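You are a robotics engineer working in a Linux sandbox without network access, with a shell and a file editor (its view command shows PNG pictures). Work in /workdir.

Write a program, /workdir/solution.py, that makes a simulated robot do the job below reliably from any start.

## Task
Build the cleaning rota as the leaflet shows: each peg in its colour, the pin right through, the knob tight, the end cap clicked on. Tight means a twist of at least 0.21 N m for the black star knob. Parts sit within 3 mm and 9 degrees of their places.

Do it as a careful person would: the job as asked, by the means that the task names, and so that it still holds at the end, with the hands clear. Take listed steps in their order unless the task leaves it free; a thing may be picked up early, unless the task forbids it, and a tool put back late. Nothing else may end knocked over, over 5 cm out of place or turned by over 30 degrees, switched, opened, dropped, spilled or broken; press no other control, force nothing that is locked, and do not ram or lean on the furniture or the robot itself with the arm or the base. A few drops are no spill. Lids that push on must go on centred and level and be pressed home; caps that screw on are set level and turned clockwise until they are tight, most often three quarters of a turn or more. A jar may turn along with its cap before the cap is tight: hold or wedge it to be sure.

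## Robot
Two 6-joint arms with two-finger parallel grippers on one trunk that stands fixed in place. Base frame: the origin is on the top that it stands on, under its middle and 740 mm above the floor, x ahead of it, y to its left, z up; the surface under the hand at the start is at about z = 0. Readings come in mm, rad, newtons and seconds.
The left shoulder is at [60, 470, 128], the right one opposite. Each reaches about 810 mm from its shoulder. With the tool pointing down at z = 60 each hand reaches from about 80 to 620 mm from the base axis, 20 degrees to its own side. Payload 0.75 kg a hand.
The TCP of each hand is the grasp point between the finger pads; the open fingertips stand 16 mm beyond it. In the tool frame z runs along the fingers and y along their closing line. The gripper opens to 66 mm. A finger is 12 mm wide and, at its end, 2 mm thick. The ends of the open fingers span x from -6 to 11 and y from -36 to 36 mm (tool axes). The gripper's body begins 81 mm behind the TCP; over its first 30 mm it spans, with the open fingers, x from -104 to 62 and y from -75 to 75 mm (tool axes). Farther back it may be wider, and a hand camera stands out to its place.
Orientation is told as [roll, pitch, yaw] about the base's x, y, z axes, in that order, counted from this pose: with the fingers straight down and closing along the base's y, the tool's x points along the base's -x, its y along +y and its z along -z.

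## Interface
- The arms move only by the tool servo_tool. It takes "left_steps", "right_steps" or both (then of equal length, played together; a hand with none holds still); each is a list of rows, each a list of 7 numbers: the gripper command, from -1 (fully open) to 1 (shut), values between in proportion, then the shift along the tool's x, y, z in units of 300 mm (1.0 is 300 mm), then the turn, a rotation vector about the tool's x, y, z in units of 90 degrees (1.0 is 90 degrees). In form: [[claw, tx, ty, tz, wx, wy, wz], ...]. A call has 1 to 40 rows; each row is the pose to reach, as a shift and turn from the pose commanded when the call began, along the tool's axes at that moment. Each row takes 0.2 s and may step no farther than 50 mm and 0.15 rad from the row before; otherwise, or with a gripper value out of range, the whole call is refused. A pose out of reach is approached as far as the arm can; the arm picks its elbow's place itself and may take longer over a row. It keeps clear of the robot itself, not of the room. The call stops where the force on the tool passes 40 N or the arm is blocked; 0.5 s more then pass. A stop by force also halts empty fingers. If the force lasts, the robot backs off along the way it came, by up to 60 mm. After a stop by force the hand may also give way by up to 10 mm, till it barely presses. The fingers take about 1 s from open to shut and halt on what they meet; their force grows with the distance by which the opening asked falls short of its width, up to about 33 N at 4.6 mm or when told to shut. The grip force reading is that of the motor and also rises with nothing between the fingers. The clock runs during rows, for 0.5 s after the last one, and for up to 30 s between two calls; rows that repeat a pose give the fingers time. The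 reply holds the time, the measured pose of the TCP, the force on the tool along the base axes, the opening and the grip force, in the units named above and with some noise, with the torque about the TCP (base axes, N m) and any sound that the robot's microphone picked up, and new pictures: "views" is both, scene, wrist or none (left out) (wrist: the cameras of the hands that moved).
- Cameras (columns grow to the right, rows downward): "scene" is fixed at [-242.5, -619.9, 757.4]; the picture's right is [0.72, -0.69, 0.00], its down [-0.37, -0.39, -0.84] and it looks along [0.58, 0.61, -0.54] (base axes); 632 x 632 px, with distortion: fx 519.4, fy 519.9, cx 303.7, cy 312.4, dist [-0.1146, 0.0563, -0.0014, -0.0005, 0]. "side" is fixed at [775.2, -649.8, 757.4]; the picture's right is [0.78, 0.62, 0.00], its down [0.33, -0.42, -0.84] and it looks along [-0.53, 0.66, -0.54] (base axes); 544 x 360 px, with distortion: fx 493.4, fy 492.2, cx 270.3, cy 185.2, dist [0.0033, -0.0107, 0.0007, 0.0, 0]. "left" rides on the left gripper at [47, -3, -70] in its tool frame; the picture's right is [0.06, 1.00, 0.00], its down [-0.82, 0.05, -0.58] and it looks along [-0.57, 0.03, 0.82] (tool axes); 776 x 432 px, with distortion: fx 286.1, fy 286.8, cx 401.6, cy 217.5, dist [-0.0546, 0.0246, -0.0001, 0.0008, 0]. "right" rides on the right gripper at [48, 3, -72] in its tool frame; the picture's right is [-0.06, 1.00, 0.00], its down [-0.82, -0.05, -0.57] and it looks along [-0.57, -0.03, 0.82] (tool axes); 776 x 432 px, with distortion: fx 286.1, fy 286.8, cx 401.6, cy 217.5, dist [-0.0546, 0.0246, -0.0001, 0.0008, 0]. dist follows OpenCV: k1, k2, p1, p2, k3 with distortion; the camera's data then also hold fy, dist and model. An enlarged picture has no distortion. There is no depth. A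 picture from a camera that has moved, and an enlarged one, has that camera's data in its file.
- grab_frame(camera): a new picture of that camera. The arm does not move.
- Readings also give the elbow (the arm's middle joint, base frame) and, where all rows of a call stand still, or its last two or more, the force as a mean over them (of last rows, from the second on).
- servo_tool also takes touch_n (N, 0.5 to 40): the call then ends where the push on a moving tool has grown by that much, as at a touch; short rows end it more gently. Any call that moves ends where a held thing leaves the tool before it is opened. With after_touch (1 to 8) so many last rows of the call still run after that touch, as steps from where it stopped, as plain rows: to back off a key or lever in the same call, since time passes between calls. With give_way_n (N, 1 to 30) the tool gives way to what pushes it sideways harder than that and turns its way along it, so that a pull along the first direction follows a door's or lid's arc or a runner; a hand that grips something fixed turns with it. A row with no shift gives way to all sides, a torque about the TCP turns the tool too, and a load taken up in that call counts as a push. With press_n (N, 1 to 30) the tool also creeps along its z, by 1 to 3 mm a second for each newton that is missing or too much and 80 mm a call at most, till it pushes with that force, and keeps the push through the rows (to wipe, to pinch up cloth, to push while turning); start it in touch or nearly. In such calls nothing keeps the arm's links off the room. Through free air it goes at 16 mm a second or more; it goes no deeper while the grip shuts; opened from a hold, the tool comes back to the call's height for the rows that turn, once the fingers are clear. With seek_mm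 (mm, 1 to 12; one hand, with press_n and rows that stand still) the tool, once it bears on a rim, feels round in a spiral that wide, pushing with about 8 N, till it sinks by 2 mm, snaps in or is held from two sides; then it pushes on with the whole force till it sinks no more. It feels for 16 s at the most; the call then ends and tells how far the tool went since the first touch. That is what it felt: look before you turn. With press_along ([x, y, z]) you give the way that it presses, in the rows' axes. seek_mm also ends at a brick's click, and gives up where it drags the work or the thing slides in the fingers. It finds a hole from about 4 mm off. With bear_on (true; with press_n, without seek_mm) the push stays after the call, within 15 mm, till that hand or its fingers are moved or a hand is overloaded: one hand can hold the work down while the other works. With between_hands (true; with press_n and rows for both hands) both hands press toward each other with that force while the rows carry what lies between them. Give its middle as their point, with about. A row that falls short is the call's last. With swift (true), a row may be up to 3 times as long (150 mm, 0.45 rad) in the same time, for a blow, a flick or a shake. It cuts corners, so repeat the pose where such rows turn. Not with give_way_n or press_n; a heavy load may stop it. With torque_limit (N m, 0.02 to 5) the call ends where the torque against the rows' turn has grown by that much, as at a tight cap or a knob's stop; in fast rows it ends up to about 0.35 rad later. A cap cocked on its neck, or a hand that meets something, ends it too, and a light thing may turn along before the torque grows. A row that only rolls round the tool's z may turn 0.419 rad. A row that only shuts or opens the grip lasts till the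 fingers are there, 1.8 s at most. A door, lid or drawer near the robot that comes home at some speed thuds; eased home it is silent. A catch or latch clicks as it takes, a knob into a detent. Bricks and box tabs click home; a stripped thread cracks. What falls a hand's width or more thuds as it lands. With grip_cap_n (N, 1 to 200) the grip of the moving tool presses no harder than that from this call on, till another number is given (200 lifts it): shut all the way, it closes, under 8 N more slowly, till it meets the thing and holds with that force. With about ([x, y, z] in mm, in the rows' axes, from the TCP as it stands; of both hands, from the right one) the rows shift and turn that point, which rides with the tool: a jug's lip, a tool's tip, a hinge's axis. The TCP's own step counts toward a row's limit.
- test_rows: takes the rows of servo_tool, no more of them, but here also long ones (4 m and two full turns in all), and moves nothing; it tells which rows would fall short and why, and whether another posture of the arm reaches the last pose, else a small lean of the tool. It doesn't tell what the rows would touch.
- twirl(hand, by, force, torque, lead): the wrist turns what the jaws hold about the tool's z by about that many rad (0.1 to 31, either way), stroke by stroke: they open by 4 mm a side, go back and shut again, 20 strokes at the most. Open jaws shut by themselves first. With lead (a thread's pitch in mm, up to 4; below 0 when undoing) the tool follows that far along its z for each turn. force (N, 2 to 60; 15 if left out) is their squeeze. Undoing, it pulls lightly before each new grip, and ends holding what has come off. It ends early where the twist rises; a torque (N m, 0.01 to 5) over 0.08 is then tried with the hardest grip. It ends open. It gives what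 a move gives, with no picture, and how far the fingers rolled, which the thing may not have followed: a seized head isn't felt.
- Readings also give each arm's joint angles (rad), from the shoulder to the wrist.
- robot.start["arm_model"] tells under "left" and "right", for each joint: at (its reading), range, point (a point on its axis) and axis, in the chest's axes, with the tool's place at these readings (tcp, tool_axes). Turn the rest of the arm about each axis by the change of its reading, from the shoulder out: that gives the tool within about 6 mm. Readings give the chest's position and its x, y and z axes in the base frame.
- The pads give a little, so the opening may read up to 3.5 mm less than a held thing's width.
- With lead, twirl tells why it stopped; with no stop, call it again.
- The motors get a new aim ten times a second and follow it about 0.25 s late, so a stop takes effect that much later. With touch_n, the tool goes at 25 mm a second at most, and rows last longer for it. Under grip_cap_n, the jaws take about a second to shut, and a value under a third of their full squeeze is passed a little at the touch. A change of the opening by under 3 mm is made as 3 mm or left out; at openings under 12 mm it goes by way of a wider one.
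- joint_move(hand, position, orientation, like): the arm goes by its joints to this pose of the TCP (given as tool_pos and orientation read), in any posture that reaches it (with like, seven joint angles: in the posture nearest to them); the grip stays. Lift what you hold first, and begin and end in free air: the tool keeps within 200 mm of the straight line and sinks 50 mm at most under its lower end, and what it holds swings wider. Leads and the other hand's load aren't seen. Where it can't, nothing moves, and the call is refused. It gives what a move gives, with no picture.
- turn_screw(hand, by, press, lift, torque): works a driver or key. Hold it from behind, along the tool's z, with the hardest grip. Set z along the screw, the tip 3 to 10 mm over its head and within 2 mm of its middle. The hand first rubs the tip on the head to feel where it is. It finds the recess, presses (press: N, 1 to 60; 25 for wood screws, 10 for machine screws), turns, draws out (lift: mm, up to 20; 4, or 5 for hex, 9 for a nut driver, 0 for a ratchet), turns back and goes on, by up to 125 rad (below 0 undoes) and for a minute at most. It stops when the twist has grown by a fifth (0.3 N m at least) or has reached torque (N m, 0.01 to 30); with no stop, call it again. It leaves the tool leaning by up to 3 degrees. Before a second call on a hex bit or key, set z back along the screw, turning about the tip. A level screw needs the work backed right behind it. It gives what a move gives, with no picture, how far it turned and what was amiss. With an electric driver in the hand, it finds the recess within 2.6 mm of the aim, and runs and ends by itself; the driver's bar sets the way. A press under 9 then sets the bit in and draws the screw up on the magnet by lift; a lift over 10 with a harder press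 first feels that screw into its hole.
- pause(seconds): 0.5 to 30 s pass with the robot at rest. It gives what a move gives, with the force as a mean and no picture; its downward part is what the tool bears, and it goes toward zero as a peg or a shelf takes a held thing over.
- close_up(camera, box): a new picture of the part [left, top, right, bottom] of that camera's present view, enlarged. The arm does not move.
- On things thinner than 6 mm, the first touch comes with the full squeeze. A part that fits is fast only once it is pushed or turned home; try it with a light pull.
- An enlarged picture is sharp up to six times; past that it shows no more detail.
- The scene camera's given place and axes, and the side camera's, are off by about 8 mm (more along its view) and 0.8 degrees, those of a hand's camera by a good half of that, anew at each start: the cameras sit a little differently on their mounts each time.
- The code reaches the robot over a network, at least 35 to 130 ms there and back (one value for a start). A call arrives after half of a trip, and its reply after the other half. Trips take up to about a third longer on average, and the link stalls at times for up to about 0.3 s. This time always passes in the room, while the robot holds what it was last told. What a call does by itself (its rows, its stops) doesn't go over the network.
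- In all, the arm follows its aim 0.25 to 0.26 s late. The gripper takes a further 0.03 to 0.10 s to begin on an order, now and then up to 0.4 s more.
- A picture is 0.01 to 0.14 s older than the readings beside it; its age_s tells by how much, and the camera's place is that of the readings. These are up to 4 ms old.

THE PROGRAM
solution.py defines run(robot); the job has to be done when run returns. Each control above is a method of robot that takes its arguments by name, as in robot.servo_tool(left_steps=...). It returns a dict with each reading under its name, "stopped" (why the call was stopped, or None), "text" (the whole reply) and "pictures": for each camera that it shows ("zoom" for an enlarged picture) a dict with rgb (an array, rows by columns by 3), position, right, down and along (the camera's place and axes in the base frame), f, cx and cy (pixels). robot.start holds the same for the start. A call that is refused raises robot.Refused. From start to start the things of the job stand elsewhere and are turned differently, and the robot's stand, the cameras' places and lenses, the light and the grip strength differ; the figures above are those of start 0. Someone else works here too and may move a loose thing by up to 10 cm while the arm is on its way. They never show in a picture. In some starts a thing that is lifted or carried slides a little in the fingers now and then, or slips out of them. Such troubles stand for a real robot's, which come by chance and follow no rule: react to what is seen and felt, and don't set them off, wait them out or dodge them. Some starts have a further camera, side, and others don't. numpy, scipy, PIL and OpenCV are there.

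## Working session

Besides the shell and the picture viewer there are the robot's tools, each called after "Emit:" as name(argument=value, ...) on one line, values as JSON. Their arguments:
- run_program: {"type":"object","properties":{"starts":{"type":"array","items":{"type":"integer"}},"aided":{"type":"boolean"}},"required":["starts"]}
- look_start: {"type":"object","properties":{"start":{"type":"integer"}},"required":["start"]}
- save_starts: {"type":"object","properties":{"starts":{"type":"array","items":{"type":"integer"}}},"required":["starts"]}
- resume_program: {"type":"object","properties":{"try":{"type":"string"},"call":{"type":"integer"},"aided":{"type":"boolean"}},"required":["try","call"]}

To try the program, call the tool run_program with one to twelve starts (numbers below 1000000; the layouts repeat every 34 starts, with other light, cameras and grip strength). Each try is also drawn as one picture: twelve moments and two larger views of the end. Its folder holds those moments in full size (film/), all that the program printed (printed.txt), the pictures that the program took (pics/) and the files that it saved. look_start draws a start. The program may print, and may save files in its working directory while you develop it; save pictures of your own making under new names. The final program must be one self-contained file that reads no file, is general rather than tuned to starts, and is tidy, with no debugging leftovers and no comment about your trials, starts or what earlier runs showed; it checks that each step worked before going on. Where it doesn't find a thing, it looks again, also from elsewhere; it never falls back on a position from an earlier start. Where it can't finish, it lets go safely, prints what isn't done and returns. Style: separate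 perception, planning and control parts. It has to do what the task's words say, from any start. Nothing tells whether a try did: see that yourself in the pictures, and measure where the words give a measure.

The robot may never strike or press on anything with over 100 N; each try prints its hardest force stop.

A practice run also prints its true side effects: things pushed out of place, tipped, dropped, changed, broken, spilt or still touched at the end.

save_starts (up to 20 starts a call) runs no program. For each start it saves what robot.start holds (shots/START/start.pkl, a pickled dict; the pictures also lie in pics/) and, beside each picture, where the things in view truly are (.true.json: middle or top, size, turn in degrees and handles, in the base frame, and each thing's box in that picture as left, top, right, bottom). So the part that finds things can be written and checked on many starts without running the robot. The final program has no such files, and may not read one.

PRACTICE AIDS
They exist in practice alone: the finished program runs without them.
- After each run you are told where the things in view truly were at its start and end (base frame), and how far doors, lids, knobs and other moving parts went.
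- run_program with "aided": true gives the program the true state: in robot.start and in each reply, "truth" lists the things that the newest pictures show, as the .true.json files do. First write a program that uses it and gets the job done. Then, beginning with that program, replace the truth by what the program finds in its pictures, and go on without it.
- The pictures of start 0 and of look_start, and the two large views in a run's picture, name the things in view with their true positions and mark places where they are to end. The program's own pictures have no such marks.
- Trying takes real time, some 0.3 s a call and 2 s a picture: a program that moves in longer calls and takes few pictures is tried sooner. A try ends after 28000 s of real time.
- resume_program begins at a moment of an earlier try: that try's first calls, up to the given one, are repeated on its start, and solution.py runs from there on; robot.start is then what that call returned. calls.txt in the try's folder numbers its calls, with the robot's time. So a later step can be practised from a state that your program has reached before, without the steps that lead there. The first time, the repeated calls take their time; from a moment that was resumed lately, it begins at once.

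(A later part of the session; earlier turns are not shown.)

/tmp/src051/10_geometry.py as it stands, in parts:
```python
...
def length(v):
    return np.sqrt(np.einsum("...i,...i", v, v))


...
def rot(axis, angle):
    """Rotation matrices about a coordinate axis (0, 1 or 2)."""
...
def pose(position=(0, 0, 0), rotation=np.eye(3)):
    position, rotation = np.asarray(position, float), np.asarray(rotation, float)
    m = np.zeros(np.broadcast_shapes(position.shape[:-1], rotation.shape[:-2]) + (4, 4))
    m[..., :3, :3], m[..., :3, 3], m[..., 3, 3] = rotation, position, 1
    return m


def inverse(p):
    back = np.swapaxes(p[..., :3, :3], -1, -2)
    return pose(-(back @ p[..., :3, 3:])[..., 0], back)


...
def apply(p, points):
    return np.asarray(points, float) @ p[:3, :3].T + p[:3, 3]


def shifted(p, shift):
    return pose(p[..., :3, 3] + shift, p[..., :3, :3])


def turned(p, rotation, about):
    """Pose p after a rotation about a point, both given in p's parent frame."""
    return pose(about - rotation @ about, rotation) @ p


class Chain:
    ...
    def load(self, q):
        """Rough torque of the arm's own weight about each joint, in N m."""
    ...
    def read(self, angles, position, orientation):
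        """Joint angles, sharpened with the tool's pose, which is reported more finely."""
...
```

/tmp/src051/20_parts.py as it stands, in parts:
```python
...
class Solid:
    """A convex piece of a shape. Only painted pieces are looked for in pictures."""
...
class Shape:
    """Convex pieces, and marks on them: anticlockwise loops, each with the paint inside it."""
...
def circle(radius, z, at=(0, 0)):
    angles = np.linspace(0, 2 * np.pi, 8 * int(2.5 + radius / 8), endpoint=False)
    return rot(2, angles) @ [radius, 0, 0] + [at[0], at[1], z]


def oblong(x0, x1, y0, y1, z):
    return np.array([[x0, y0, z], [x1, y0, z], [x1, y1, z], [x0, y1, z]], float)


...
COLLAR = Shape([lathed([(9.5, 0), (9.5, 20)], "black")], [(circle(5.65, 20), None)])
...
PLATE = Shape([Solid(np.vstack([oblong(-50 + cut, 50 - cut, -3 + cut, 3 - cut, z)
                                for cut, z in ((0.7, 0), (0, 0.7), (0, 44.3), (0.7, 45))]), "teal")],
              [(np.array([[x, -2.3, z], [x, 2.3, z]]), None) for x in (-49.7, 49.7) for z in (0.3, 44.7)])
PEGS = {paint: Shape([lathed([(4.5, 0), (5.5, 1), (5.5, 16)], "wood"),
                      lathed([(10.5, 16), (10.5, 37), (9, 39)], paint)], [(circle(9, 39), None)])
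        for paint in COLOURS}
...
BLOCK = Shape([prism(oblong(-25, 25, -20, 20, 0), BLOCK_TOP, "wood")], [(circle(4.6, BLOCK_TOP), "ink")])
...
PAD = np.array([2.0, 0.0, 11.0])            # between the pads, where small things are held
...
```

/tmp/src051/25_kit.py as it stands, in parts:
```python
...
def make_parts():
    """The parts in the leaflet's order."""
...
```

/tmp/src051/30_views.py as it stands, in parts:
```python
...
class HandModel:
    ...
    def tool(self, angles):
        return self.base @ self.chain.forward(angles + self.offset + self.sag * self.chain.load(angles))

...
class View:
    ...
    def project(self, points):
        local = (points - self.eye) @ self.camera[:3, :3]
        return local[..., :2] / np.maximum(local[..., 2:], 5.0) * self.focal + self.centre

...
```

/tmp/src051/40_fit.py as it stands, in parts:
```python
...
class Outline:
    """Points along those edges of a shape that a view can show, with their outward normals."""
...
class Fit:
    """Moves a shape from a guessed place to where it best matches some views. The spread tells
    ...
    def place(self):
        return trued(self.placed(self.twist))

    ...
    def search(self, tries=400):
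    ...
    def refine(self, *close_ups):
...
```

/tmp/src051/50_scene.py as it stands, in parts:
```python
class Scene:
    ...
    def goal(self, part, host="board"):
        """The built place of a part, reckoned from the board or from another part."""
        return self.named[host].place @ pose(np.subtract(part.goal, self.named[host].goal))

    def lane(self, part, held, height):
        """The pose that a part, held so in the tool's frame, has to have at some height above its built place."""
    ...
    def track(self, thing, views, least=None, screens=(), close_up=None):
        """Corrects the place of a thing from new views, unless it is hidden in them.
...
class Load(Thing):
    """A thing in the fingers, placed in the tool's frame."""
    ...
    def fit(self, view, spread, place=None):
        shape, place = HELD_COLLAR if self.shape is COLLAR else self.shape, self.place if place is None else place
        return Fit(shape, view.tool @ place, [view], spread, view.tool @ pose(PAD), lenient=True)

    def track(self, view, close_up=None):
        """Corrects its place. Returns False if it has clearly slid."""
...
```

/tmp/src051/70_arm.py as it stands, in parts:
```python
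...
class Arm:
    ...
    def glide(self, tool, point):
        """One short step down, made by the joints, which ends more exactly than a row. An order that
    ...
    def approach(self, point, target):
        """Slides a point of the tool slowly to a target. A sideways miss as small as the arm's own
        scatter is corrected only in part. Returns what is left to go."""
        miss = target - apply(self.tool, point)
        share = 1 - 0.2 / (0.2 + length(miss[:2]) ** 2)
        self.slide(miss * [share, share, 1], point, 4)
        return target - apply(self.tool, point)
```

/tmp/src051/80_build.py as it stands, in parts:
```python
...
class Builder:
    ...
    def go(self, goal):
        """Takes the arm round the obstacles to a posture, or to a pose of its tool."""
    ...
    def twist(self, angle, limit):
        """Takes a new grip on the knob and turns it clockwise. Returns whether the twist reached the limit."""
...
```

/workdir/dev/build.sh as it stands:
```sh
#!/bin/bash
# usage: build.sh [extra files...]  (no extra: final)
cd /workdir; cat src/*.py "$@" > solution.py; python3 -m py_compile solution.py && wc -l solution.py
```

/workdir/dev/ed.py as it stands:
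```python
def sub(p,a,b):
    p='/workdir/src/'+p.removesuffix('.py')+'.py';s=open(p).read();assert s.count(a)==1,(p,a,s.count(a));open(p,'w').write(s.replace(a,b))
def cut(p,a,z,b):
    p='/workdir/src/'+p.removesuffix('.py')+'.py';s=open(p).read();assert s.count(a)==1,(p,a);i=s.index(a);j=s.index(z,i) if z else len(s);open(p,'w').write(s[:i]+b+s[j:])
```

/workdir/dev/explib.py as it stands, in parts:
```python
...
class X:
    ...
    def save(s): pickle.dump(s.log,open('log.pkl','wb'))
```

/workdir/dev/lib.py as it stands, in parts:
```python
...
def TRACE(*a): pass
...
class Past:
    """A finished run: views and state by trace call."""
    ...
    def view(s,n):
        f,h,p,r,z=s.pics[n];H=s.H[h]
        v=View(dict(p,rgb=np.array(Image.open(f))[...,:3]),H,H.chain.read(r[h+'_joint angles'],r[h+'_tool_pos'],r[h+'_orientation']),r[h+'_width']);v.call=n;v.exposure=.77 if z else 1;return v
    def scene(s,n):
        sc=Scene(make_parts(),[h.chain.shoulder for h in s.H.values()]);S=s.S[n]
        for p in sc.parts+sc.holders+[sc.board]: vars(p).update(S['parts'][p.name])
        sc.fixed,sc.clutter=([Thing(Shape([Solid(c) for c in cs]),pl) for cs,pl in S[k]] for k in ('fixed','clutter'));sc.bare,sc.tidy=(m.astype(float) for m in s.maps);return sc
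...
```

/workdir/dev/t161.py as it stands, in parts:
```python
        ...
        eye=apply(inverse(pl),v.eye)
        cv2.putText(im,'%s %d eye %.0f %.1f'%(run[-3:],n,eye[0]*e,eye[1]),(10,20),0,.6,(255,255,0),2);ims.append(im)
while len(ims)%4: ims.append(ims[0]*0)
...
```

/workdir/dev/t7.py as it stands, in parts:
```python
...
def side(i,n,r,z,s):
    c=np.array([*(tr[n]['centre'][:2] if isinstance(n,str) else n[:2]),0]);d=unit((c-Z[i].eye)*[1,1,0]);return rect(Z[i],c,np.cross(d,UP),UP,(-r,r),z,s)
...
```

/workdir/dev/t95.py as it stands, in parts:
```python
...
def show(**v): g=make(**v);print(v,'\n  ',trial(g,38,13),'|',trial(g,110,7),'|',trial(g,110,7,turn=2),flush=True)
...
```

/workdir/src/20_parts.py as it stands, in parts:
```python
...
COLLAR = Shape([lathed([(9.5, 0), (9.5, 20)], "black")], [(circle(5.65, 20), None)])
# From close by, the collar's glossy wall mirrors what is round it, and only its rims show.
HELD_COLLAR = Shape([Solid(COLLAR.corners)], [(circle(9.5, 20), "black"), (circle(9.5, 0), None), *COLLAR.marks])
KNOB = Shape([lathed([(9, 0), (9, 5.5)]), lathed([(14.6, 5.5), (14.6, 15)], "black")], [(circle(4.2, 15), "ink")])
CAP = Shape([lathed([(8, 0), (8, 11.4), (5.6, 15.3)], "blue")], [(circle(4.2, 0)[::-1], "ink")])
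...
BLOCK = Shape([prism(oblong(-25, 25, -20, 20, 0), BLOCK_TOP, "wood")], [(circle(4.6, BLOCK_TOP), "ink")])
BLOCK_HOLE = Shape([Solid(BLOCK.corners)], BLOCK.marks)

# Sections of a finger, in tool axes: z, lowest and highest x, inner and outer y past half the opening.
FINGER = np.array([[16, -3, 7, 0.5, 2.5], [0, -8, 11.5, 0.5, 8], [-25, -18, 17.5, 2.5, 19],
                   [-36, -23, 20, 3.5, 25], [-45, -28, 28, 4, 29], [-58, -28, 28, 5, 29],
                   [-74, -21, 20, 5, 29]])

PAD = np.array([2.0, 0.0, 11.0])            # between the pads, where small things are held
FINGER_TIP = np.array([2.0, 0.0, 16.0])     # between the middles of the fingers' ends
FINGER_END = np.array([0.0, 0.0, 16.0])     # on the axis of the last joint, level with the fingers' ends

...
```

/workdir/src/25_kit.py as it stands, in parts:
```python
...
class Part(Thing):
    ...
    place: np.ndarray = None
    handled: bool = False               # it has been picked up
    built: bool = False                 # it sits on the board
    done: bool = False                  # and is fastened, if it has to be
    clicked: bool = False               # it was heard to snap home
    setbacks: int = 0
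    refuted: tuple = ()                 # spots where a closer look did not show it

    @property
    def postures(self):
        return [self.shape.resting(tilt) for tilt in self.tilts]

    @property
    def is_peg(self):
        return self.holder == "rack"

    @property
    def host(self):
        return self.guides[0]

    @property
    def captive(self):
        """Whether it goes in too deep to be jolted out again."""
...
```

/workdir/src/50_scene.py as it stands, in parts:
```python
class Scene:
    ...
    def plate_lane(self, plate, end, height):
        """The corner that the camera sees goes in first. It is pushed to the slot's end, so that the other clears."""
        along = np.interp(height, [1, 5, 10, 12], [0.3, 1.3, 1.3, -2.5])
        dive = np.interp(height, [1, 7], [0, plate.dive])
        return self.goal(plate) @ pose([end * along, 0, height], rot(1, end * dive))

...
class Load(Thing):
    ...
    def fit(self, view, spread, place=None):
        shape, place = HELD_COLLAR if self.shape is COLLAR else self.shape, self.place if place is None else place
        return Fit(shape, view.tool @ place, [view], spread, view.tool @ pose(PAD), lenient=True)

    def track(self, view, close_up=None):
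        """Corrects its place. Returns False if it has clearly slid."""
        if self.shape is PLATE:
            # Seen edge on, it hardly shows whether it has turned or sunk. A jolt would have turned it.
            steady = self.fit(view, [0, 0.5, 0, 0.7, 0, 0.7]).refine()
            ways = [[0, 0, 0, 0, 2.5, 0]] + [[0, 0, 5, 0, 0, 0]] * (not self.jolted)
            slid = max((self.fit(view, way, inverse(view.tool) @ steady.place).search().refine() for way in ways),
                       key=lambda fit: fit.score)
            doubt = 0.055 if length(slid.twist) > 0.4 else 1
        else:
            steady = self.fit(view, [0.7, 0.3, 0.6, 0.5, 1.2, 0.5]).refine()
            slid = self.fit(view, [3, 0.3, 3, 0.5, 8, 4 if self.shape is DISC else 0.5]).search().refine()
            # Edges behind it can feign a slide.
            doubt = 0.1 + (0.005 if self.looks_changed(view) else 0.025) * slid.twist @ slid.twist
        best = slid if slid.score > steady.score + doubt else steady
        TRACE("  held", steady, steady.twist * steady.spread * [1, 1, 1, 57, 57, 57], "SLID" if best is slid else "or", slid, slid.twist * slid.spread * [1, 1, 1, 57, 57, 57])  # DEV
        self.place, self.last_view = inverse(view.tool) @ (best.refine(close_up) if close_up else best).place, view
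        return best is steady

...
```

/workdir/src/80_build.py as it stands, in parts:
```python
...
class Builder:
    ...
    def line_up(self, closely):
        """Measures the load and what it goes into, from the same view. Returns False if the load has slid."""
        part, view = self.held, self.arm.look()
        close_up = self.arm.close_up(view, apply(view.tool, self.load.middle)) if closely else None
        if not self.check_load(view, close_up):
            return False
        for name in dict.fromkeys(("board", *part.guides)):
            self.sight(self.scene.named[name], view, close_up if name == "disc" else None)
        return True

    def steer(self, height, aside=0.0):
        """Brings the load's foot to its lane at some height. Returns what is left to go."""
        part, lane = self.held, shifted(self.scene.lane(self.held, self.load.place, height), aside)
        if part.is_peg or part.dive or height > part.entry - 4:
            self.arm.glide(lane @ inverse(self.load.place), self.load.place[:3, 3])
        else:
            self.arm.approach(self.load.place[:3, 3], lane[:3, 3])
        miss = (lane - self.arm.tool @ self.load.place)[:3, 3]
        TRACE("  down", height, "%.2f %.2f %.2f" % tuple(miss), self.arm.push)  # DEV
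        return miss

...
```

View /tmp/a.png

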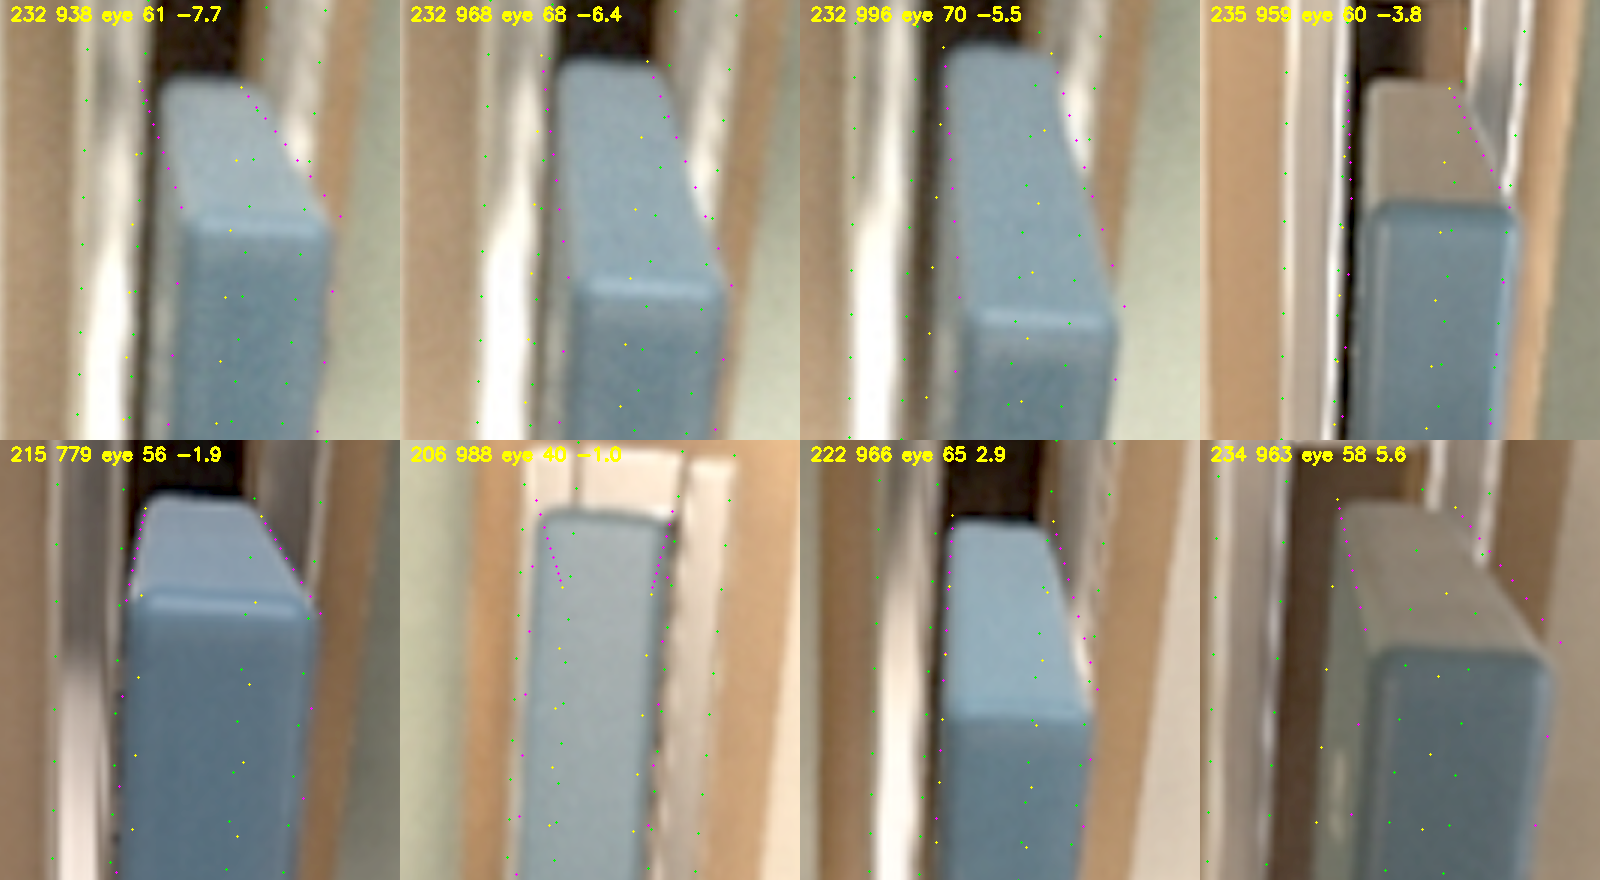

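```bash
cd /workdir/dev; cat ../src/35_colour.py | head -61; cat > t162.py <<'E'
from lib import *
# plate fit with the end faces and the top as marks
def held(w=2.85,paint=None):
    ends=[np.array([[x,-w,.3],[x,w,.3],[x,w,44.6],[x,-w,44.6]])[::int(np.sign(x))] for x in (-49.9,49.9)]
    return Shape([Solid(PLATE.corners)],[(loop,paint) for loop in ends]+[(oblong(-49.8,49.8,-w,w,44.6),paint)])
HP=held()
ims=[]
for a in sys.argv[1:]:
    run,ks=a.split(':');P=Past(run)
    Z=[n for n in P.pics if P.pics[n][4] and P.S.get(n) and P.S[n]['load'] and P.S[n]['load'][0]=='plate']
    for k in map(int,ks.split(',')):
        n=Z[k];S=P.S[n];v=P.view(n-1);B=S['parts']['board']['place'];pl0=v.tool@S['load'][1];e=np.sign(S['load'][1][0,0])
        f=Fit(HP,pl0,[v],[0,.5,0,.7,0,.7],v.tool@pose(PAD),lenient=True).refine().refine();pl=f.place
        print(run[-3:],n,'%.2f'%f.score,apply(inverse(pl0)@pl,np.array([[e*50,0,0],[e*50,0,45],[-e*50,0,0]]))[:,1])
        c=v.project(apply(pl,[e*45,0,15]));K=6
        im=cv2.warpAffine(v.rgb,np.array([[K,0,200-K*c[0]],[0,K,220-K*c[1]]]),(400,440),flags=cv2.INTER_CUBIC)
        im=(255*(im/255.)**.6).astype(np.uint8)
        def dots(pts,col):
            for p in (v.project(pts)-c)*K+[200,220]: cv2.circle(im,tuple(np.rint(p).astype(int).tolist()),1,col,-1)
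        for y in (-7.2,-3.6,3.6,7.2): dots(apply(B,np.linspace([-55,123+y,28],[55,123+y,28],40)),(0,255,0))
        dots(Outline(HP,pl,v,lenient=True).points,(255,0,255))
        eye=apply(inverse(pl),v.eye)
        cv2.putText(im,'%s %d eye %.0f %.1f'%(run[-3:],n,eye[0]*e,eye[1]),(10,20),0,.6,(255,255,0),2);ims.append(im)
while len(ims)%4: ims.append(ims[0]*0)
Image.fromarray(np.vstack([np.hstack(ims[k:k+4]) for k in range(0,len(ims),4)])).save('/tmp/a.png')
E
python3 t162.py 051_start232:0,2,4 051_start235:0 051_start215:0 051_start206:0 051_start222:0 051_start234:0 051_start208:0 049_start210:0 049_start216:0 049_start213:0
```

```text
# ======================================================================================
# Perception: colours
# ======================================================================================

PAINTS = COLOURS + ["grey", "table", "wood", "teal", "cream", "steel", "ink", None]
# How much a pixel that is named by one paint speaks for another; plain paints show as mere edges.
ALIKE = {"white": {"grey": 0.8}, "black": {"grey": 0.6}, "cream": {"white": 1, "grey": 0.8},
         "steel": {"white": 1, "grey": 1, "black": 0.7, "wood": 0.4}, "orange": {"wood": 0.3}, "wood": {"orange": 0.6},
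         "teal": {"blue": 0.5, "black": 0.6}}
LIKENESS = np.array([[ALIKE.get(a, {}).get(b, a == b) for b in PAINTS] for a in PAINTS], np.float32)
PLAIN = np.array([paint in ("ink", None) for paint in PAINTS])
UNPAINTED = PLAIN + 0.6 * np.array([paint == "steel" for paint in PAINTS])
SHADE = np.array([{"ink": 1, "cream": -1}.get(paint, 0) for paint in PAINTS])


def name_colours(rgb, table):
    """The paint of each pixel, judged against the colour that the table has for this camera."""
    balance = (np.array([0.915, 1.0, 0.885]) / table).astype(np.float32)
    red, green, blue = cv2.split(cv2.GaussianBlur(rgb * balance, (0, 0), 0.8))
    light = (red + green + blue) / 3
    warm, sunny = (red - green) / (light + 0.15), ((red + green) / 2 - blue) / (light + 0.15)
    depth, hue = cv2.cartToPolar(warm, sunny, angleInDegrees=True)
    faded = light / (light + 0.15)
    in_the_open = np.hypot(warm + 0.1 * faded, 0.7 * (sunny - 0.09 * faded)) < 0.055 * faded
    lit_by_wood = np.hypot(warm + 0.058 * faded, 0.5 * (sunny - 0.165 * faded)) < 0.033 * faded
    rules = [("white", rgb.min(2) > 235),
             ("table", (in_the_open | lit_by_wood) & (light > 0.22)),
             ("black", (depth < 0.18) & (light < 0.55)),
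             ("grey", (depth < 0.18) & (light < 0.95)),
             ("white", depth < 0.18),
             ("red", ((hue < 40) | (hue > 345)) & (depth > 0.3)),
             ("orange", (hue < 64) & (depth > 0.72)),
             ("yellow", (hue > 70) & (hue < 115) & (depth > 0.48)),
             ("wood", (hue < 115) | (hue > 345)),
             ("green", hue < 190), ("teal", hue < 233), ("blue", hue < 272)]
    return np.select([rule for _, rule in rules], [PAINTS.index(paint) for paint, _ in rules],
                     PAINTS.index("purple")).astype(np.uint8)


def table_colour(views):
    """The commonest colour where these views meet the table."""
    pixels, colours = np.mgrid[4:views[0].size[0]:8, 4:views[0].size[1]:8].reshape(2, -1).T, []
    for view in views:
        x, y, _ = view.at_height(pixels, 0).T
        on_table = (x > 0) & (x < 480) & (y > -380) & (y < 750) & read_at(view.free, pixels)
        colours.append(read_at(cv2.blur(view.rgb, (5, 5)), pixels[on_table]))
    colours = np.vstack(colours).astype(float)
    colours = colours[(colours.min(1) > 50) & (colours.max(1) < 245)]
    tints = np.log(colours[:, ::2] / colours[:, 1:2])
    greenish = tints.sum(1) < np.percentile(tints.sum(1), 50)
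    for reach in (0.1, 0.06, 0.04):
        greenish = length(tints - np.median(tints[greenish], 0)) < reach
    return np.median(colours[greenish], 0)


def read_at(image, pixels):
    """The image's values at the nearest pixels."""
    column, row = np.moveaxis(np.rint(pixels).astype(int), -1, 0)
    return image[row.clip(0, image.shape[0] - 1), column.clip(0, image.shape[1] - 1)]

232 938 0.73 [ 0.95 -0.15  1.14]
232 968 0.76 [0.5  0.07 0.26]
232 996 0.79 [-0.12 -0.01 -0.19]
235 959 0.75 [ 0.23  0.26 -0.2 ]
215 779 0.82 [-0.1   0.07 -0.19]
206 988 0.81 [-0.09 -0.01 -0.12]
222 966 0.81 [ 0.43 -0.03  0.43]
234 963 0.65 [0.41 0.07 0.12]
208 899 0.87 [0.6  0.04 0.59]
210 1031 0.83 [0.59 0.07 0.54]
216 879 0.77 [0.6  0.18 0.53]
213 990 0.84 [-0.08 -0.   -0.07]
```

View /tmp/a.png

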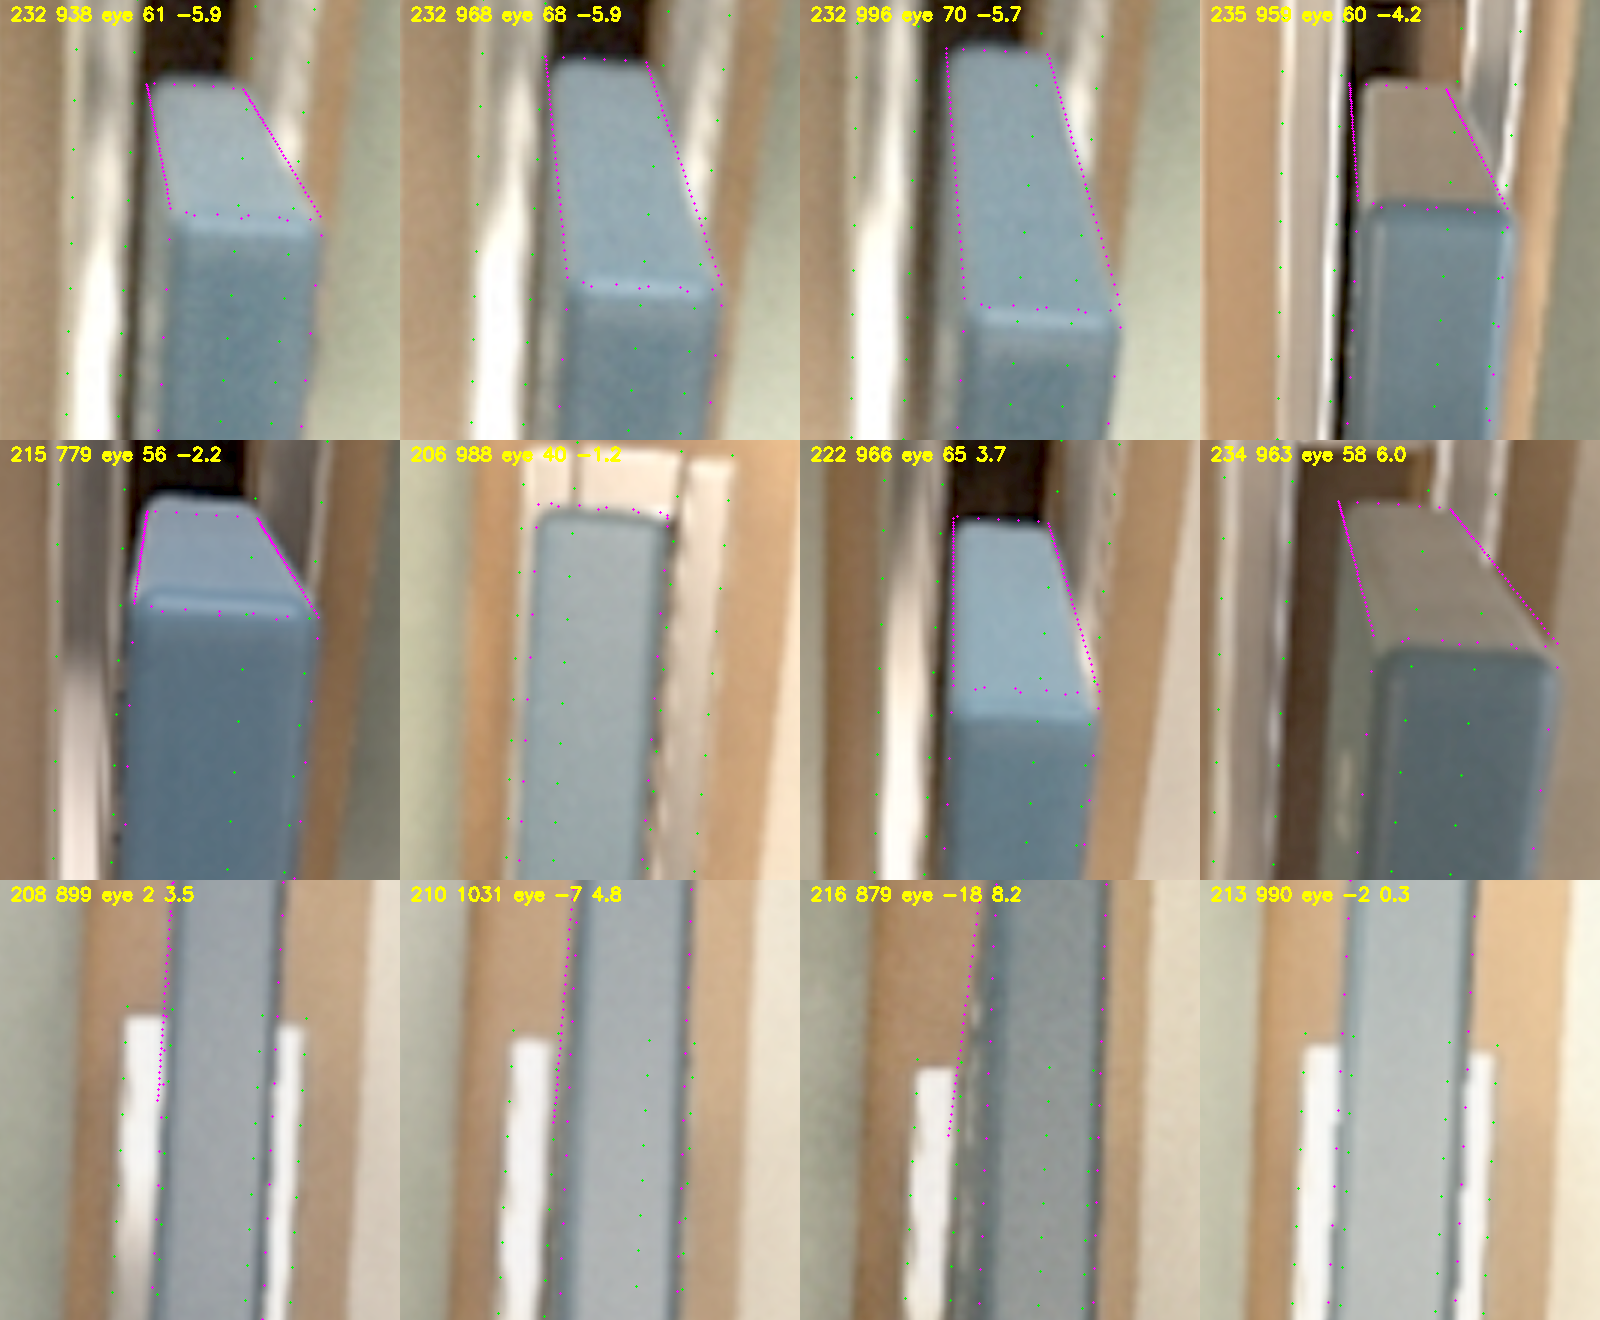

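```bash
cd /workdir/dev; cat > t163.py <<'E'
from lib import *
# per attempt: across offset of the leading corner before contact (old belief, new fit) and outcome
def held(w=2.85,paint=None):
    ends=[np.array([[x,-w,.3],[x,w,.3],[x,w,44.6],[x,-w,44.6]])[::int(np.sign(x))] for x in (-49.9,49.9)]
    return Shape([Solid(PLATE.corners)],[(loop,paint) for loop in ends]+[(oblong(-49.8,49.8,-w,w,44.6),paint)])
HP=held()
for run in sys.argv[1:]:
    P=Past(run);rows=[];print('==',run)
    for t in P.T:
        n=int(t[0]);S=P.S.get(n)
        if t[1]=='BALK' and rows: print('  B ',' '.join(rows));rows=[]
        if t[1]=='track' and t[2]=='plate' and rows: print('  ok',' '.join(rows));rows=[]
        if not S or not S['load'] or S['load'][0]!='plate': continue
        e=np.sign(S['load'][1][0,0])
        if t[1]=='held' and P.pics[n][4]:
            v=P.view(n-1);f=Fit(HP,v.tool@S['load'][1],[v],[0,.5,0,.7,0,.7],v.tool@pose(PAD),lenient=True).refine().refine().refine();new=inverse(v.tool)@f.place
            rows=['eye %3.0f %4.1f d%+.1f'%(*apply(inverse(f.place),v.eye)[:2]*[e,1],apply(inverse(S['load'][1])@new,np.array([e*50,0,0]))[1])]
        if t[1]=='down' and float(t[2])<17.5 and float(t[2])>9 and rows:
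            r=P.L[n][2];h=('left','right')[S['arm']];H=P.H[h];tool=H.tool(H.chain.read(r[h+'_joint angles'],r[h+'_tool_pos'],r[h+'_orientation']))
            rel=inverse(S['parts']['board']['place'])@tool@new;c=apply(rel,np.array([[e*50,0,0],[-e*50,0,0]]))-[0,123,28]
            if len(rows)==1: rows.append('far%+.1f'%c[1,1])
            rows.append('(%+.1f %+.1f z%.1f)'%(c[0,0]*e-50,c[0,1],c[0,2]))
E
python3 t163.py $(cd ../runs; ls -d 051* 049*) 048_start173 048_start185 048_start195 048_start198 | cut -c1-170
```

```text
== 049_start204
  ok eye  53 -1.8 d-0.1 far-0.1 (-3.0 +0.1 z1.4) (-2.5 -0.1 z-2.3) (-2.7 +0.4 z-2.9) (+0.3 +0.5 z-5.2)
== 049_start210
  B  eye  -7  4.7 d+0.6 far+0.7 (-2.6 +1.1 z2.4) (-2.4 +1.5 z0.1) (-2.1 +1.2 z-0.7)
  ok eye  -7  4.7 d+0.4 far-0.2 (-2.5 -0.4 z2.7) (-2.2 -0.4 z-0.2) (-2.3 -0.1 z-2.8) (-1.0 -0.4 z-7.3)
== 049_start213
  ok eye  -2 -0.1 d-0.1 far+0.4 (-2.8 +0.7 z1.6) (-3.0 +0.5 z1.1) (-3.2 +0.3 z-1.1) (-3.1 -0.0 z-3.4) (-0.6 -0.5 z-7.5)
== 049_start214
  ok eye  -0  6.9 d+0.5 far+0.2 (-3.6 +0.6 z1.1) (-2.8 +0.5 z1.0) (-2.6 +0.6 z-0.8) (-2.6 +0.6 z-2.5) (+0.3 +0.9 z-7.0)
== 049_start216
  B  eye -18  8.2 d+0.6 far+0.8 (-2.8 +1.0 z1.6) (-2.6 +1.1 z-1.2) (-2.2 +1.2 z-1.7) (+1.1 +3.6 z-1.9)
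  ok eye -18  8.3 d-0.1 far-1.5 (-3.2 -2.5 z1.2) (-2.0 -1.5 z1.5) (-2.3 -1.6 z0.1) (-2.1 -1.6 z-0.6) (-2.0 -1.2 z-1.6) (-0.1 -1.1 z-5.5)
== 049_start225
  ok eye  52 -2.1 d-0.1 far-0.4 (-2.9 -0.8 z1.9) (-2.6 -1.1 z0.1) (-2.7 -0.6 z-0.5) (-3.1 +0.3 z-1.3) (-2.4 +0.3 z-2.8) (+0.3 -0.1 z-5.4)
== 049_start228
  B  eye  57 -2.9 d-0.2 far-0.5 (-2.6 -0.3 z1.5) (-2.6 +0.5 z-0.6) (-3.4 +0.8 z-1.7) (-4.4 +1.3 z-4.0)
  B  eye  63 -7.9 d-0.2 far+0.1 (-2.7 +0.5 z1.4) (-2.5 +0.6 z-1.4) (-2.7 +1.4 z-2.1) (-4.1 +1.7 z-3.9)
  B  eye  63 -12.1 d+0.2 far-0.9 (-3.1 -0.3 z1.7) (-2.3 -0.7 z-1.3) (-2.3 -0.5 z-3.7) (-2.0 -0.3 z-4.9)
  ok eye  68 -22.9 d-0.6 far+1.0 (-2.0 +1.3 z1.6) (-2.2 +0.5 z-2.1) (-2.1 +1.2 z-2.9) (+1.8 +2.1 z-6.6)
== 051_start206
  B  eye  40 -1.2 d-0.1 far-0.1 (-2.7 -0.0 z1.6) (-2.5 +0.2 z-1.1) (-1.4 +0.7 z-0.8)
  ok eye  40 -1.8 d-0.1 far-0.7 (-3.4 -0.1 z1.4) (-3.1 -0.3 z-0.2) (-3.2 -0.2 z-1.4) (-3.0 -0.5 z-4.0) (+0.3 -0.6 z-6.0)
== 051_start208
  ok eye   2  3.5 d+0.6 far+1.0 (-3.0 +1.2 z2.3) (-2.2 +0.9 z1.8) (-2.2 +0.2 z-0.5) (-1.8 +0.4 z-2.1) (-0.2 -0.4 z-7.4)
== 051_start215
  ok eye  56 -2.2 d-0.1 far-0.7 (-2.6 -0.5 z2.1) (-2.9 +0.0 z-0.9) (-2.9 +0.5 z-3.4) (-0.3 +0.5 z-5.4)
== 051_start222
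  B  eye  65  3.7 d+0.4 far+0.5 (-2.5 +1.1 z1.5) (-2.9 +1.0 z0.1) (-3.4 +0.9 z-0.4)
  ok eye  67  3.4 d+0.1 far-0.1 (-2.8 -0.1 z1.6) (-2.6 -0.2 z-0.6) (-2.4 -0.4 z-2.4) (+1.3 +0.2 z-5.6)
== 051_start232
  B  eye  61 -5.8 d+1.0 far+0.9 (-2.2 +1.2 z1.8) (-2.5 +1.3 z-0.3) (-2.7 +1.7 z-0.5)
  B  eye  61 -5.5 d+1.0 far+2.2 (-2.1 +2.0 z2.2) (-1.8 +1.4 z0.9) (-2.1 +1.5 z0.4) (-2.4 +1.7 z-0.5) (-3.0 +2.0 z-1.1) (-4.4 +2.1 z-2.8)
  B  eye  68 -5.8 d+0.5 far-0.5 (-2.4 -0.6 z2.5) (-2.6 +0.4 z-0.1) (-3.1 +0.6 z-0.6)
  B  eye  70 -5.6 d-0.3 far+2.5 (-2.6 +1.5 z1.6) (-2.3 +0.9 z0.3) (-2.6 +1.2 z-0.1) (-2.9 +1.6 z-0.2)
  B  eye  70 -5.7 d-0.1 far-1.2 (-1.8 -0.2 z2.4) (-2.4 +0.5 z-0.5) (-2.6 +0.7 z-0.8)
  B  eye  70 -5.6 d+0.5 far+1.6 (-3.2 +1.0 z1.9) (-2.8 +0.2 z0.7) (-3.1 +0.6 z-0.9) (-3.6 +1.1 z-0.9)
  B  eye  70 -5.7 d-0.3 far-2.8 (-2.2 -2.6 z1.8) (-2.7 -2.2 z-0.6) (-2.8 -1.7 z-0.9)
  B  eye  72 -4.9 d+0.4 far+4.2 (-2.5 +3.6 z2.1) (-2.3 +3.9 z-0.3) (-2.7 +4.3 z-0.7)
  B  eye  72 -5.7 d+1.4 far+2.2 (-1.6 +2.2 z0.4) (-1.5 +2.7 z-0.5) (-2.9 +2.9 z-2.0) (-3.9 +2.9 z-3.1)
  B  eye  61 -5.9 d+1.0 far+1.6 (-2.5 +1.6 z2.0) (-2.0 +0.8 z-1.5) (-2.1 +1.1 z-1.6) (-3.4 +1.4 z-3.1)
  B  eye  63 -8.4 d+0.1 far+0.7 (-2.0 +0.7 z1.6) (-2.5 +1.8 z-0.6) (-2.3 +1.2 z-2.4) (-2.6 +1.3 z-3.0)
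  ok eye  63 -4.6 d+0.9 far+1.0 (-2.5 +0.4 z1.8) (-2.3 +0.2 z-1.5) (-2.6 +0.2 z-3.2) (-1.0 -0.3 z-5.3)
== 051_start234
  ok eye  58  5.9 d+0.4 far+0.3 (-2.0 +0.9 z0.6) (-2.3 +0.5 z-1.4) (-1.9 +0.2 z-4.2) (-0.1 +0.5 z-5.6)
== 051_start235
  B  eye  60 -2.7 d+1.1 far+0.7 (-2.3 +1.6 z1.6) (-2.1 +1.4 z-0.5) (-2.4 +0.8 z-1.0)
  B  eye  60 -2.9 d-0.1 far+0.8 (-2.1 +0.6 z1.2) (-2.4 +0.2 z-1.2) (-2.7 -0.0 z-1.8) (-3.3 -0.1 z-2.7)
  ok eye  64 -2.4 d+0.5 far-0.5 (-2.2 -0.6 z1.6) (-2.5 -0.6 z-0.7) (-2.8 -0.2 z-3.0) (-0.0 -0.3 z-5.3)
== 048_start173
  ok eye  61 -2.4 d-0.5 far-1.9 (-2.5 -1.6 z0.4) (-2.6 -1.5 z0.1) (-2.6 -0.8 z0.1) (-2.5 -1.0 z-1.1) (-2.7 -0.7 z-2.2) (+0.1 -0.2 z-5.4)
== 048_start185
  B  eye  15  4.4 d+0.3 far+0.7 (-2.2 +0.7 z1.5) (-2.2 +0.7 z0.8) (-2.6 +0.7 z-0.4) (-2.6 +0.7 z-0.4) (-3.0 +0.7 z-0.8)
  ok eye  17  4.0 d+0.2 far-0.5 (-2.5 -0.2 z2.2) (-2.8 -0.1 z-1.3) (-2.4 -0.4 z-2.9) (+0.8 -0.2 z-5.4)
== 048_start195
  ok eye  54  0.5 d-0.1 far-0.1 (-2.9 +0.3 z1.5) (-3.0 +0.4 z-0.1) (-3.1 +0.3 z-2.5) (+0.2 -0.1 z-5.5)
== 048_start198
  B  eye  65 -4.5 d+0.1 far+0.7 (-3.8 +0.0 z4.1) (-2.8 +0.3 z0.1) (-2.2 +0.4 z-1.9) (-2.2 +0.5 z-4.0) (-0.1 +0.1 z-5.9)
  B  eye  65 -3.9 d-0.6 far+0.7 (-3.6 +0.2 z2.5) (-2.8 -0.5 z0.8) (-2.3 +0.0 z0.4) (-2.2 +0.2 z-1.1) (-2.4 +0.2 z-2.5) (+0.1 +0.3 z-5.1)
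  B  eye  70 -3.7 d-0.5 far-0.1 (-2.2 -0.7 z1.6) (-2.1 -0.9 z0.0) (-2.5 -0.5 z-2.4) (+0.7 -0.6 z-5.3)
  B  eye  70 -5.0 d-0.9 far+0.7 (-3.1 -0.1 z1.7) (-2.9 -0.0 z0.6) (-3.3 +0.1 z-0.3) (-3.0 -0.0 z-2.6) (-0.1 -0.1 z-5.6)
  B  eye  74 -3.2 d+0.0 far+0.8 (-2.7 -0.1 z2.4) (-1.9 +0.2 z0.6) (-1.7 +0.4 z-0.5) (-1.4 -0.4 z-3.2) (+1.3 +0.1 z-5.3)
  ok eye  63 -6.7 d-1.1
  ok eye  54 -4.3 d-0.3 far+0.1 (-2.7 -0.3 z2.2) (-3.0 -0.1 z-0.9) (-2.4 -0.6 z-2.9) (+0.0 -0.3 z-4.9)
```

```bash
cd /workdir/dev; cat > t164.py <<'E'
from lib import *
# plate: turn and slide detection for several held models
def held(w=2.85,solid=None,marks=()):
    ends=[np.array([[x,-w,.3],[x,w,.3],[x,w,44.6],[x,-w,44.6]])[::int(np.sign(x))] for x in (-49.9,49.9)]
    return Shape([Solid(PLATE.corners,solid)],[(loop,None) for loop in ends]+[(oblong(-49.8,49.8,-w,w,44.6),None)]+list(marks))
SH={'old':PLATE,'edges':held(marks=PLATE.marks),'both':held(solid='teal',marks=PLATE.marks)}
R={k:[] for k in SH}
for run in sys.argv[1:]:
    P=Past(run);k_=0
    for t in P.T:
        n=int(t[0])
        if t[1]=='PLATE': k_=0
        S=P.S.get(n)
        if t[1]!='held' or not S or not S['load'] or S['load'][0]!='plate' : continue
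        k_+=1
        if k_==1: first=next(P.S[k]['load'][1] for k in range(n-3,n+1) if k in P.S and P.S[k]['load'])
        if k_ not in (2,3): continue
        v=P.view(n-P.pics[n][4])
        for name,sh in SH.items():
            o=[]
            for m in (np.eye(4),pose([0,0,-4]),pose([0,0,-10]),turned(np.eye(4),rot(1,.06),PAD),turned(np.eye(4),rot(1,-.06),PAD)):
                ld=Load(sh,m@first);A=ld.fit(v,[0,.5,0,.7,0,.7]).refine();pl=inverse(v.tool)@A.place
                F=ld.fit(v,[0,0,0,0,2.5,0],pl).search(60).refine();G=ld.fit(v,[0,0,5,0,0,0],pl).search(80).refine()
                o.append([2.5*F.twist[4],F.score-A.score,5*G.twist[2],G.score-A.score])
            R[name].append(o)
pickle.dump(R,open('/tmp/t164.pkl','wb'))
for name,A in R.items():
    A=np.array(A);print(name,len(A))
    big=(abs(A[:,0,0])>1);print('  none: gains of turns>1deg',np.sort(A[big,0,1])[-4:],'of z>2',np.sort(A[abs(A[:,0,2])>2,0,3])[-4:])
    for k,(nm,col,want) in enumerate((('z4',2,4),('z10',2,10),('r+',0,-3.4),('r-',0,3.4)),1):
        ok=abs(A[:,k,col]-want)<1.3;print('  ',nm,'right %.2f'%ok.mean(),'gain',np.percentile(A[ok,k,col+1],[10,50]),'found(>.055) %.2f'%(ok&(A[:,k,col+1]>.055)).mean(),'wins %.2f'%(A[:,k,col+1]>A[:,k,3-col]).mean())
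E
time python3 t164.py $(cd ../runs; ls -d 051* 049* | grep -v 228) 048_start173 048_start185 048_start195 048_start198
```

```text
old 44
  none: gains of turns>1deg [0.02 0.03 0.09 0.1 ] of z>2 []
   z4 right 0.75 gain [0.07 0.13] found(>.055) 0.73 wins 0.84
   z10 right 0.50 gain [0.16 0.28] found(>.055) 0.50 wins 0.86
   r+ right 0.77 gain [0.03 0.06] found(>.055) 0.43 wins 0.77
   r- right 0.84 gain [0.05 0.12] found(>.055) 0.70 wins 0.64
edges 44
  none: gains of turns>1deg [-0.    0.01  0.08  0.12] of z>2 [0.04]
   z4 right 0.82 gain [0.03 0.08] found(>.055) 0.66 wins 0.91
   z10 right 0.80 gain [0.07 0.17] found(>.055) 0.73 wins 0.95
   r+ right 0.89 gain [0.05 0.09] found(>.055) 0.80 wins 0.84
   r- right 0.89 gain [0.04 0.08] found(>.055) 0.64 wins 0.82
both 44
  none: gains of turns>1deg [0.01 0.01 0.06 0.08] of z>2 [0.05]
   z4 right 0.82 gain [0.04 0.08] found(>.055) 0.66 wins 0.93
   z10 right 0.80 gain [0.06 0.17] found(>.055) 0.73 wins 1.00
   r+ right 0.86 gain [0.03 0.06] found(>.055) 0.48 wins 0.84
   r- right 0.89 gain [0.04 0.08] found(>.055) 0.59 wins 0.86
real	0m33.238s
user	0m32.867s
sys	0m0.362s
```

```bash
cd /workdir/dev; cat > e_.py <<'E'
from ed import *
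sub('20_parts','''# From close by, the collar's glossy wall mirrors what is round it, and only its rims show.
HELD_COLLAR = Shape([Solid(COLLAR.corners)], [(circle(9.5, 20), "black"), (circle(9.5, 0), None), *COLLAR.marks])
''','')
sub('20_parts','''BLOCK_HOLE = Shape([Solid(BLOCK.corners)], BLOCK.marks)
''','''BLOCK_HOLE = Shape([Solid(BLOCK.corners)], BLOCK.marks)

# In the fingers, the collar's glossy wall mirrors what is round it, and the plate is seen edge on.
# Only the collar's rims and the plate's narrow faces show clearly.
PLATE_END = oblong(0.3, 44.6, -2.85, 2.85, -49.9)[:, ::-1]
PLATE_FACES = [PLATE_END, PLATE_END * [-1, -1, 1], oblong(-49.8, 49.8, -2.85, 2.85, 44.6)]
AS_HELD = {
    COLLAR: Shape([Solid(COLLAR.corners)], [(circle(9.5, 20), "black"), (circle(9.5, 0), None), *COLLAR.marks]),
    PLATE: Shape([Solid(PLATE.corners)], [(face, None) for face in PLATE_FACES] + PLATE.marks)}
''')
sub('50_scene','''        shape, place = HELD_COLLAR if self.shape is COLLAR else self.shape, self.place if place is None else place
''','''        shape, place = AS_HELD.get(self.shape, self.shape), self.place if place is None else place
''')
sub('50_scene','doubt = 0.055 if length(slid.twist) > 0.4 else 1','doubt = 0.04 if length(slid.twist) > 0.4 else 1')
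sub('50_scene','''    @property
    def dangles(self):''','''    @property
    def toe(self):
        """The point that goes in first: the middle of its foot, or the plate's corner on the camera's side."""
        return apply(self.place, np.array([50 * np.sign(self.place[0, 0]) * (self.shape is PLATE), 0, 0]))

    @property
    def dangles(self):''')
sub('50_scene','''        dive = np.interp(height, [1, 7], [0, plate.dive])
        return self.goal(plate) @ pose([end * along, 0, height], rot(1, end * dive))''','''        across, dive = np.interp(height, [1, 7], [0, 1]) * np.array([-0.3, plate.dive])
        return self.goal(plate) @ pose([end * along, across, height], rot(1, end * dive))''')
sub('80_build','''        close_up = self.arm.close_up(view, apply(view.tool, self.load.middle)) if closely else None
''','''        spot = self.load.toe + self.load.place[:3, :3] @ part.shape.middle
        close_up = self.arm.close_up(view, apply(view.tool, spot)) if closely else None
''')
cut('80_build','''        """Brings the load's foot to its lane''','''        TRACE("  down"''','''        """Brings the load's toe to its lane at some height. Returns what is left to go."""
        part, toe = self.held, self.load.toe
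        tool = shifted(self.scene.lane(part, self.load.place, height), aside) @ inverse(self.load.place)
        if part.is_peg or part.dive or height > part.entry - 4:
            self.arm.glide(tool, toe)
        else:
            self.arm.approach(toe, apply(tool, toe))
        miss = apply(tool, toe) - apply(self.arm.tool, toe)
''')
E
python3 e_.py; cd ..; bash dev/build.sh dev/trace.py dev/xlib.py; cd dev; python3 - <<'E'
from lib import *
P=Past('051_start232');n=938;S=P.S[n];v=P.view(n-1);ld=Load(PLATE,S['load'][1]);print(ld.toe,ld.dangles,ld.track(v),ld.toe)
spot=ld.toe+ld.place[:3,:3]@PLATE.middle;print(v.project(apply(v.tool,spot)))
for run,n in (('051_start208',899),('049_start216',879)):
    P=Past(run);S=P.S[n];v=P.view(n-1);ld=Load(PLATE,S['load'][1]);print(ld.toe,ld.dangles,ld.track(v),ld.toe,v.project(apply(v.tool,ld.toe+ld.place[:3,:3]@PLATE.middle)),v.project(apply(v.tool,ld.middle)))
print(Load(PEGS['red'],pose([1,2,3])).toe,[ (p.name,p.shape.middle) for p in make_parts()[:4]])
E
```

```text
2282 solution.py
[36.94 -1.96 43.34] False True [36.93 -1.31 43.37]
[413.27  67.65]
[11.32 -0.05 58.24] False True [11.32 -0.65 58.24] [402.28 103.69] [395.79 232.95]
[ 6.21  0.18 60.49] False True [ 6.21 -0.38 60.49] [416.62  87.93] [411.74 213.72]
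[1. 2. 3.] [('spacer', array([0., 0., 4.])), ('disc', array([ 0.,  0., 14.])), ('pointer', array([  0. , -24.5,   4. ])), ('pin', array([ 0. ,  0. , 29.5]))]
```

```bash
cd /workdir; cp -r src /tmp/src052
```

```text
(no output)
```

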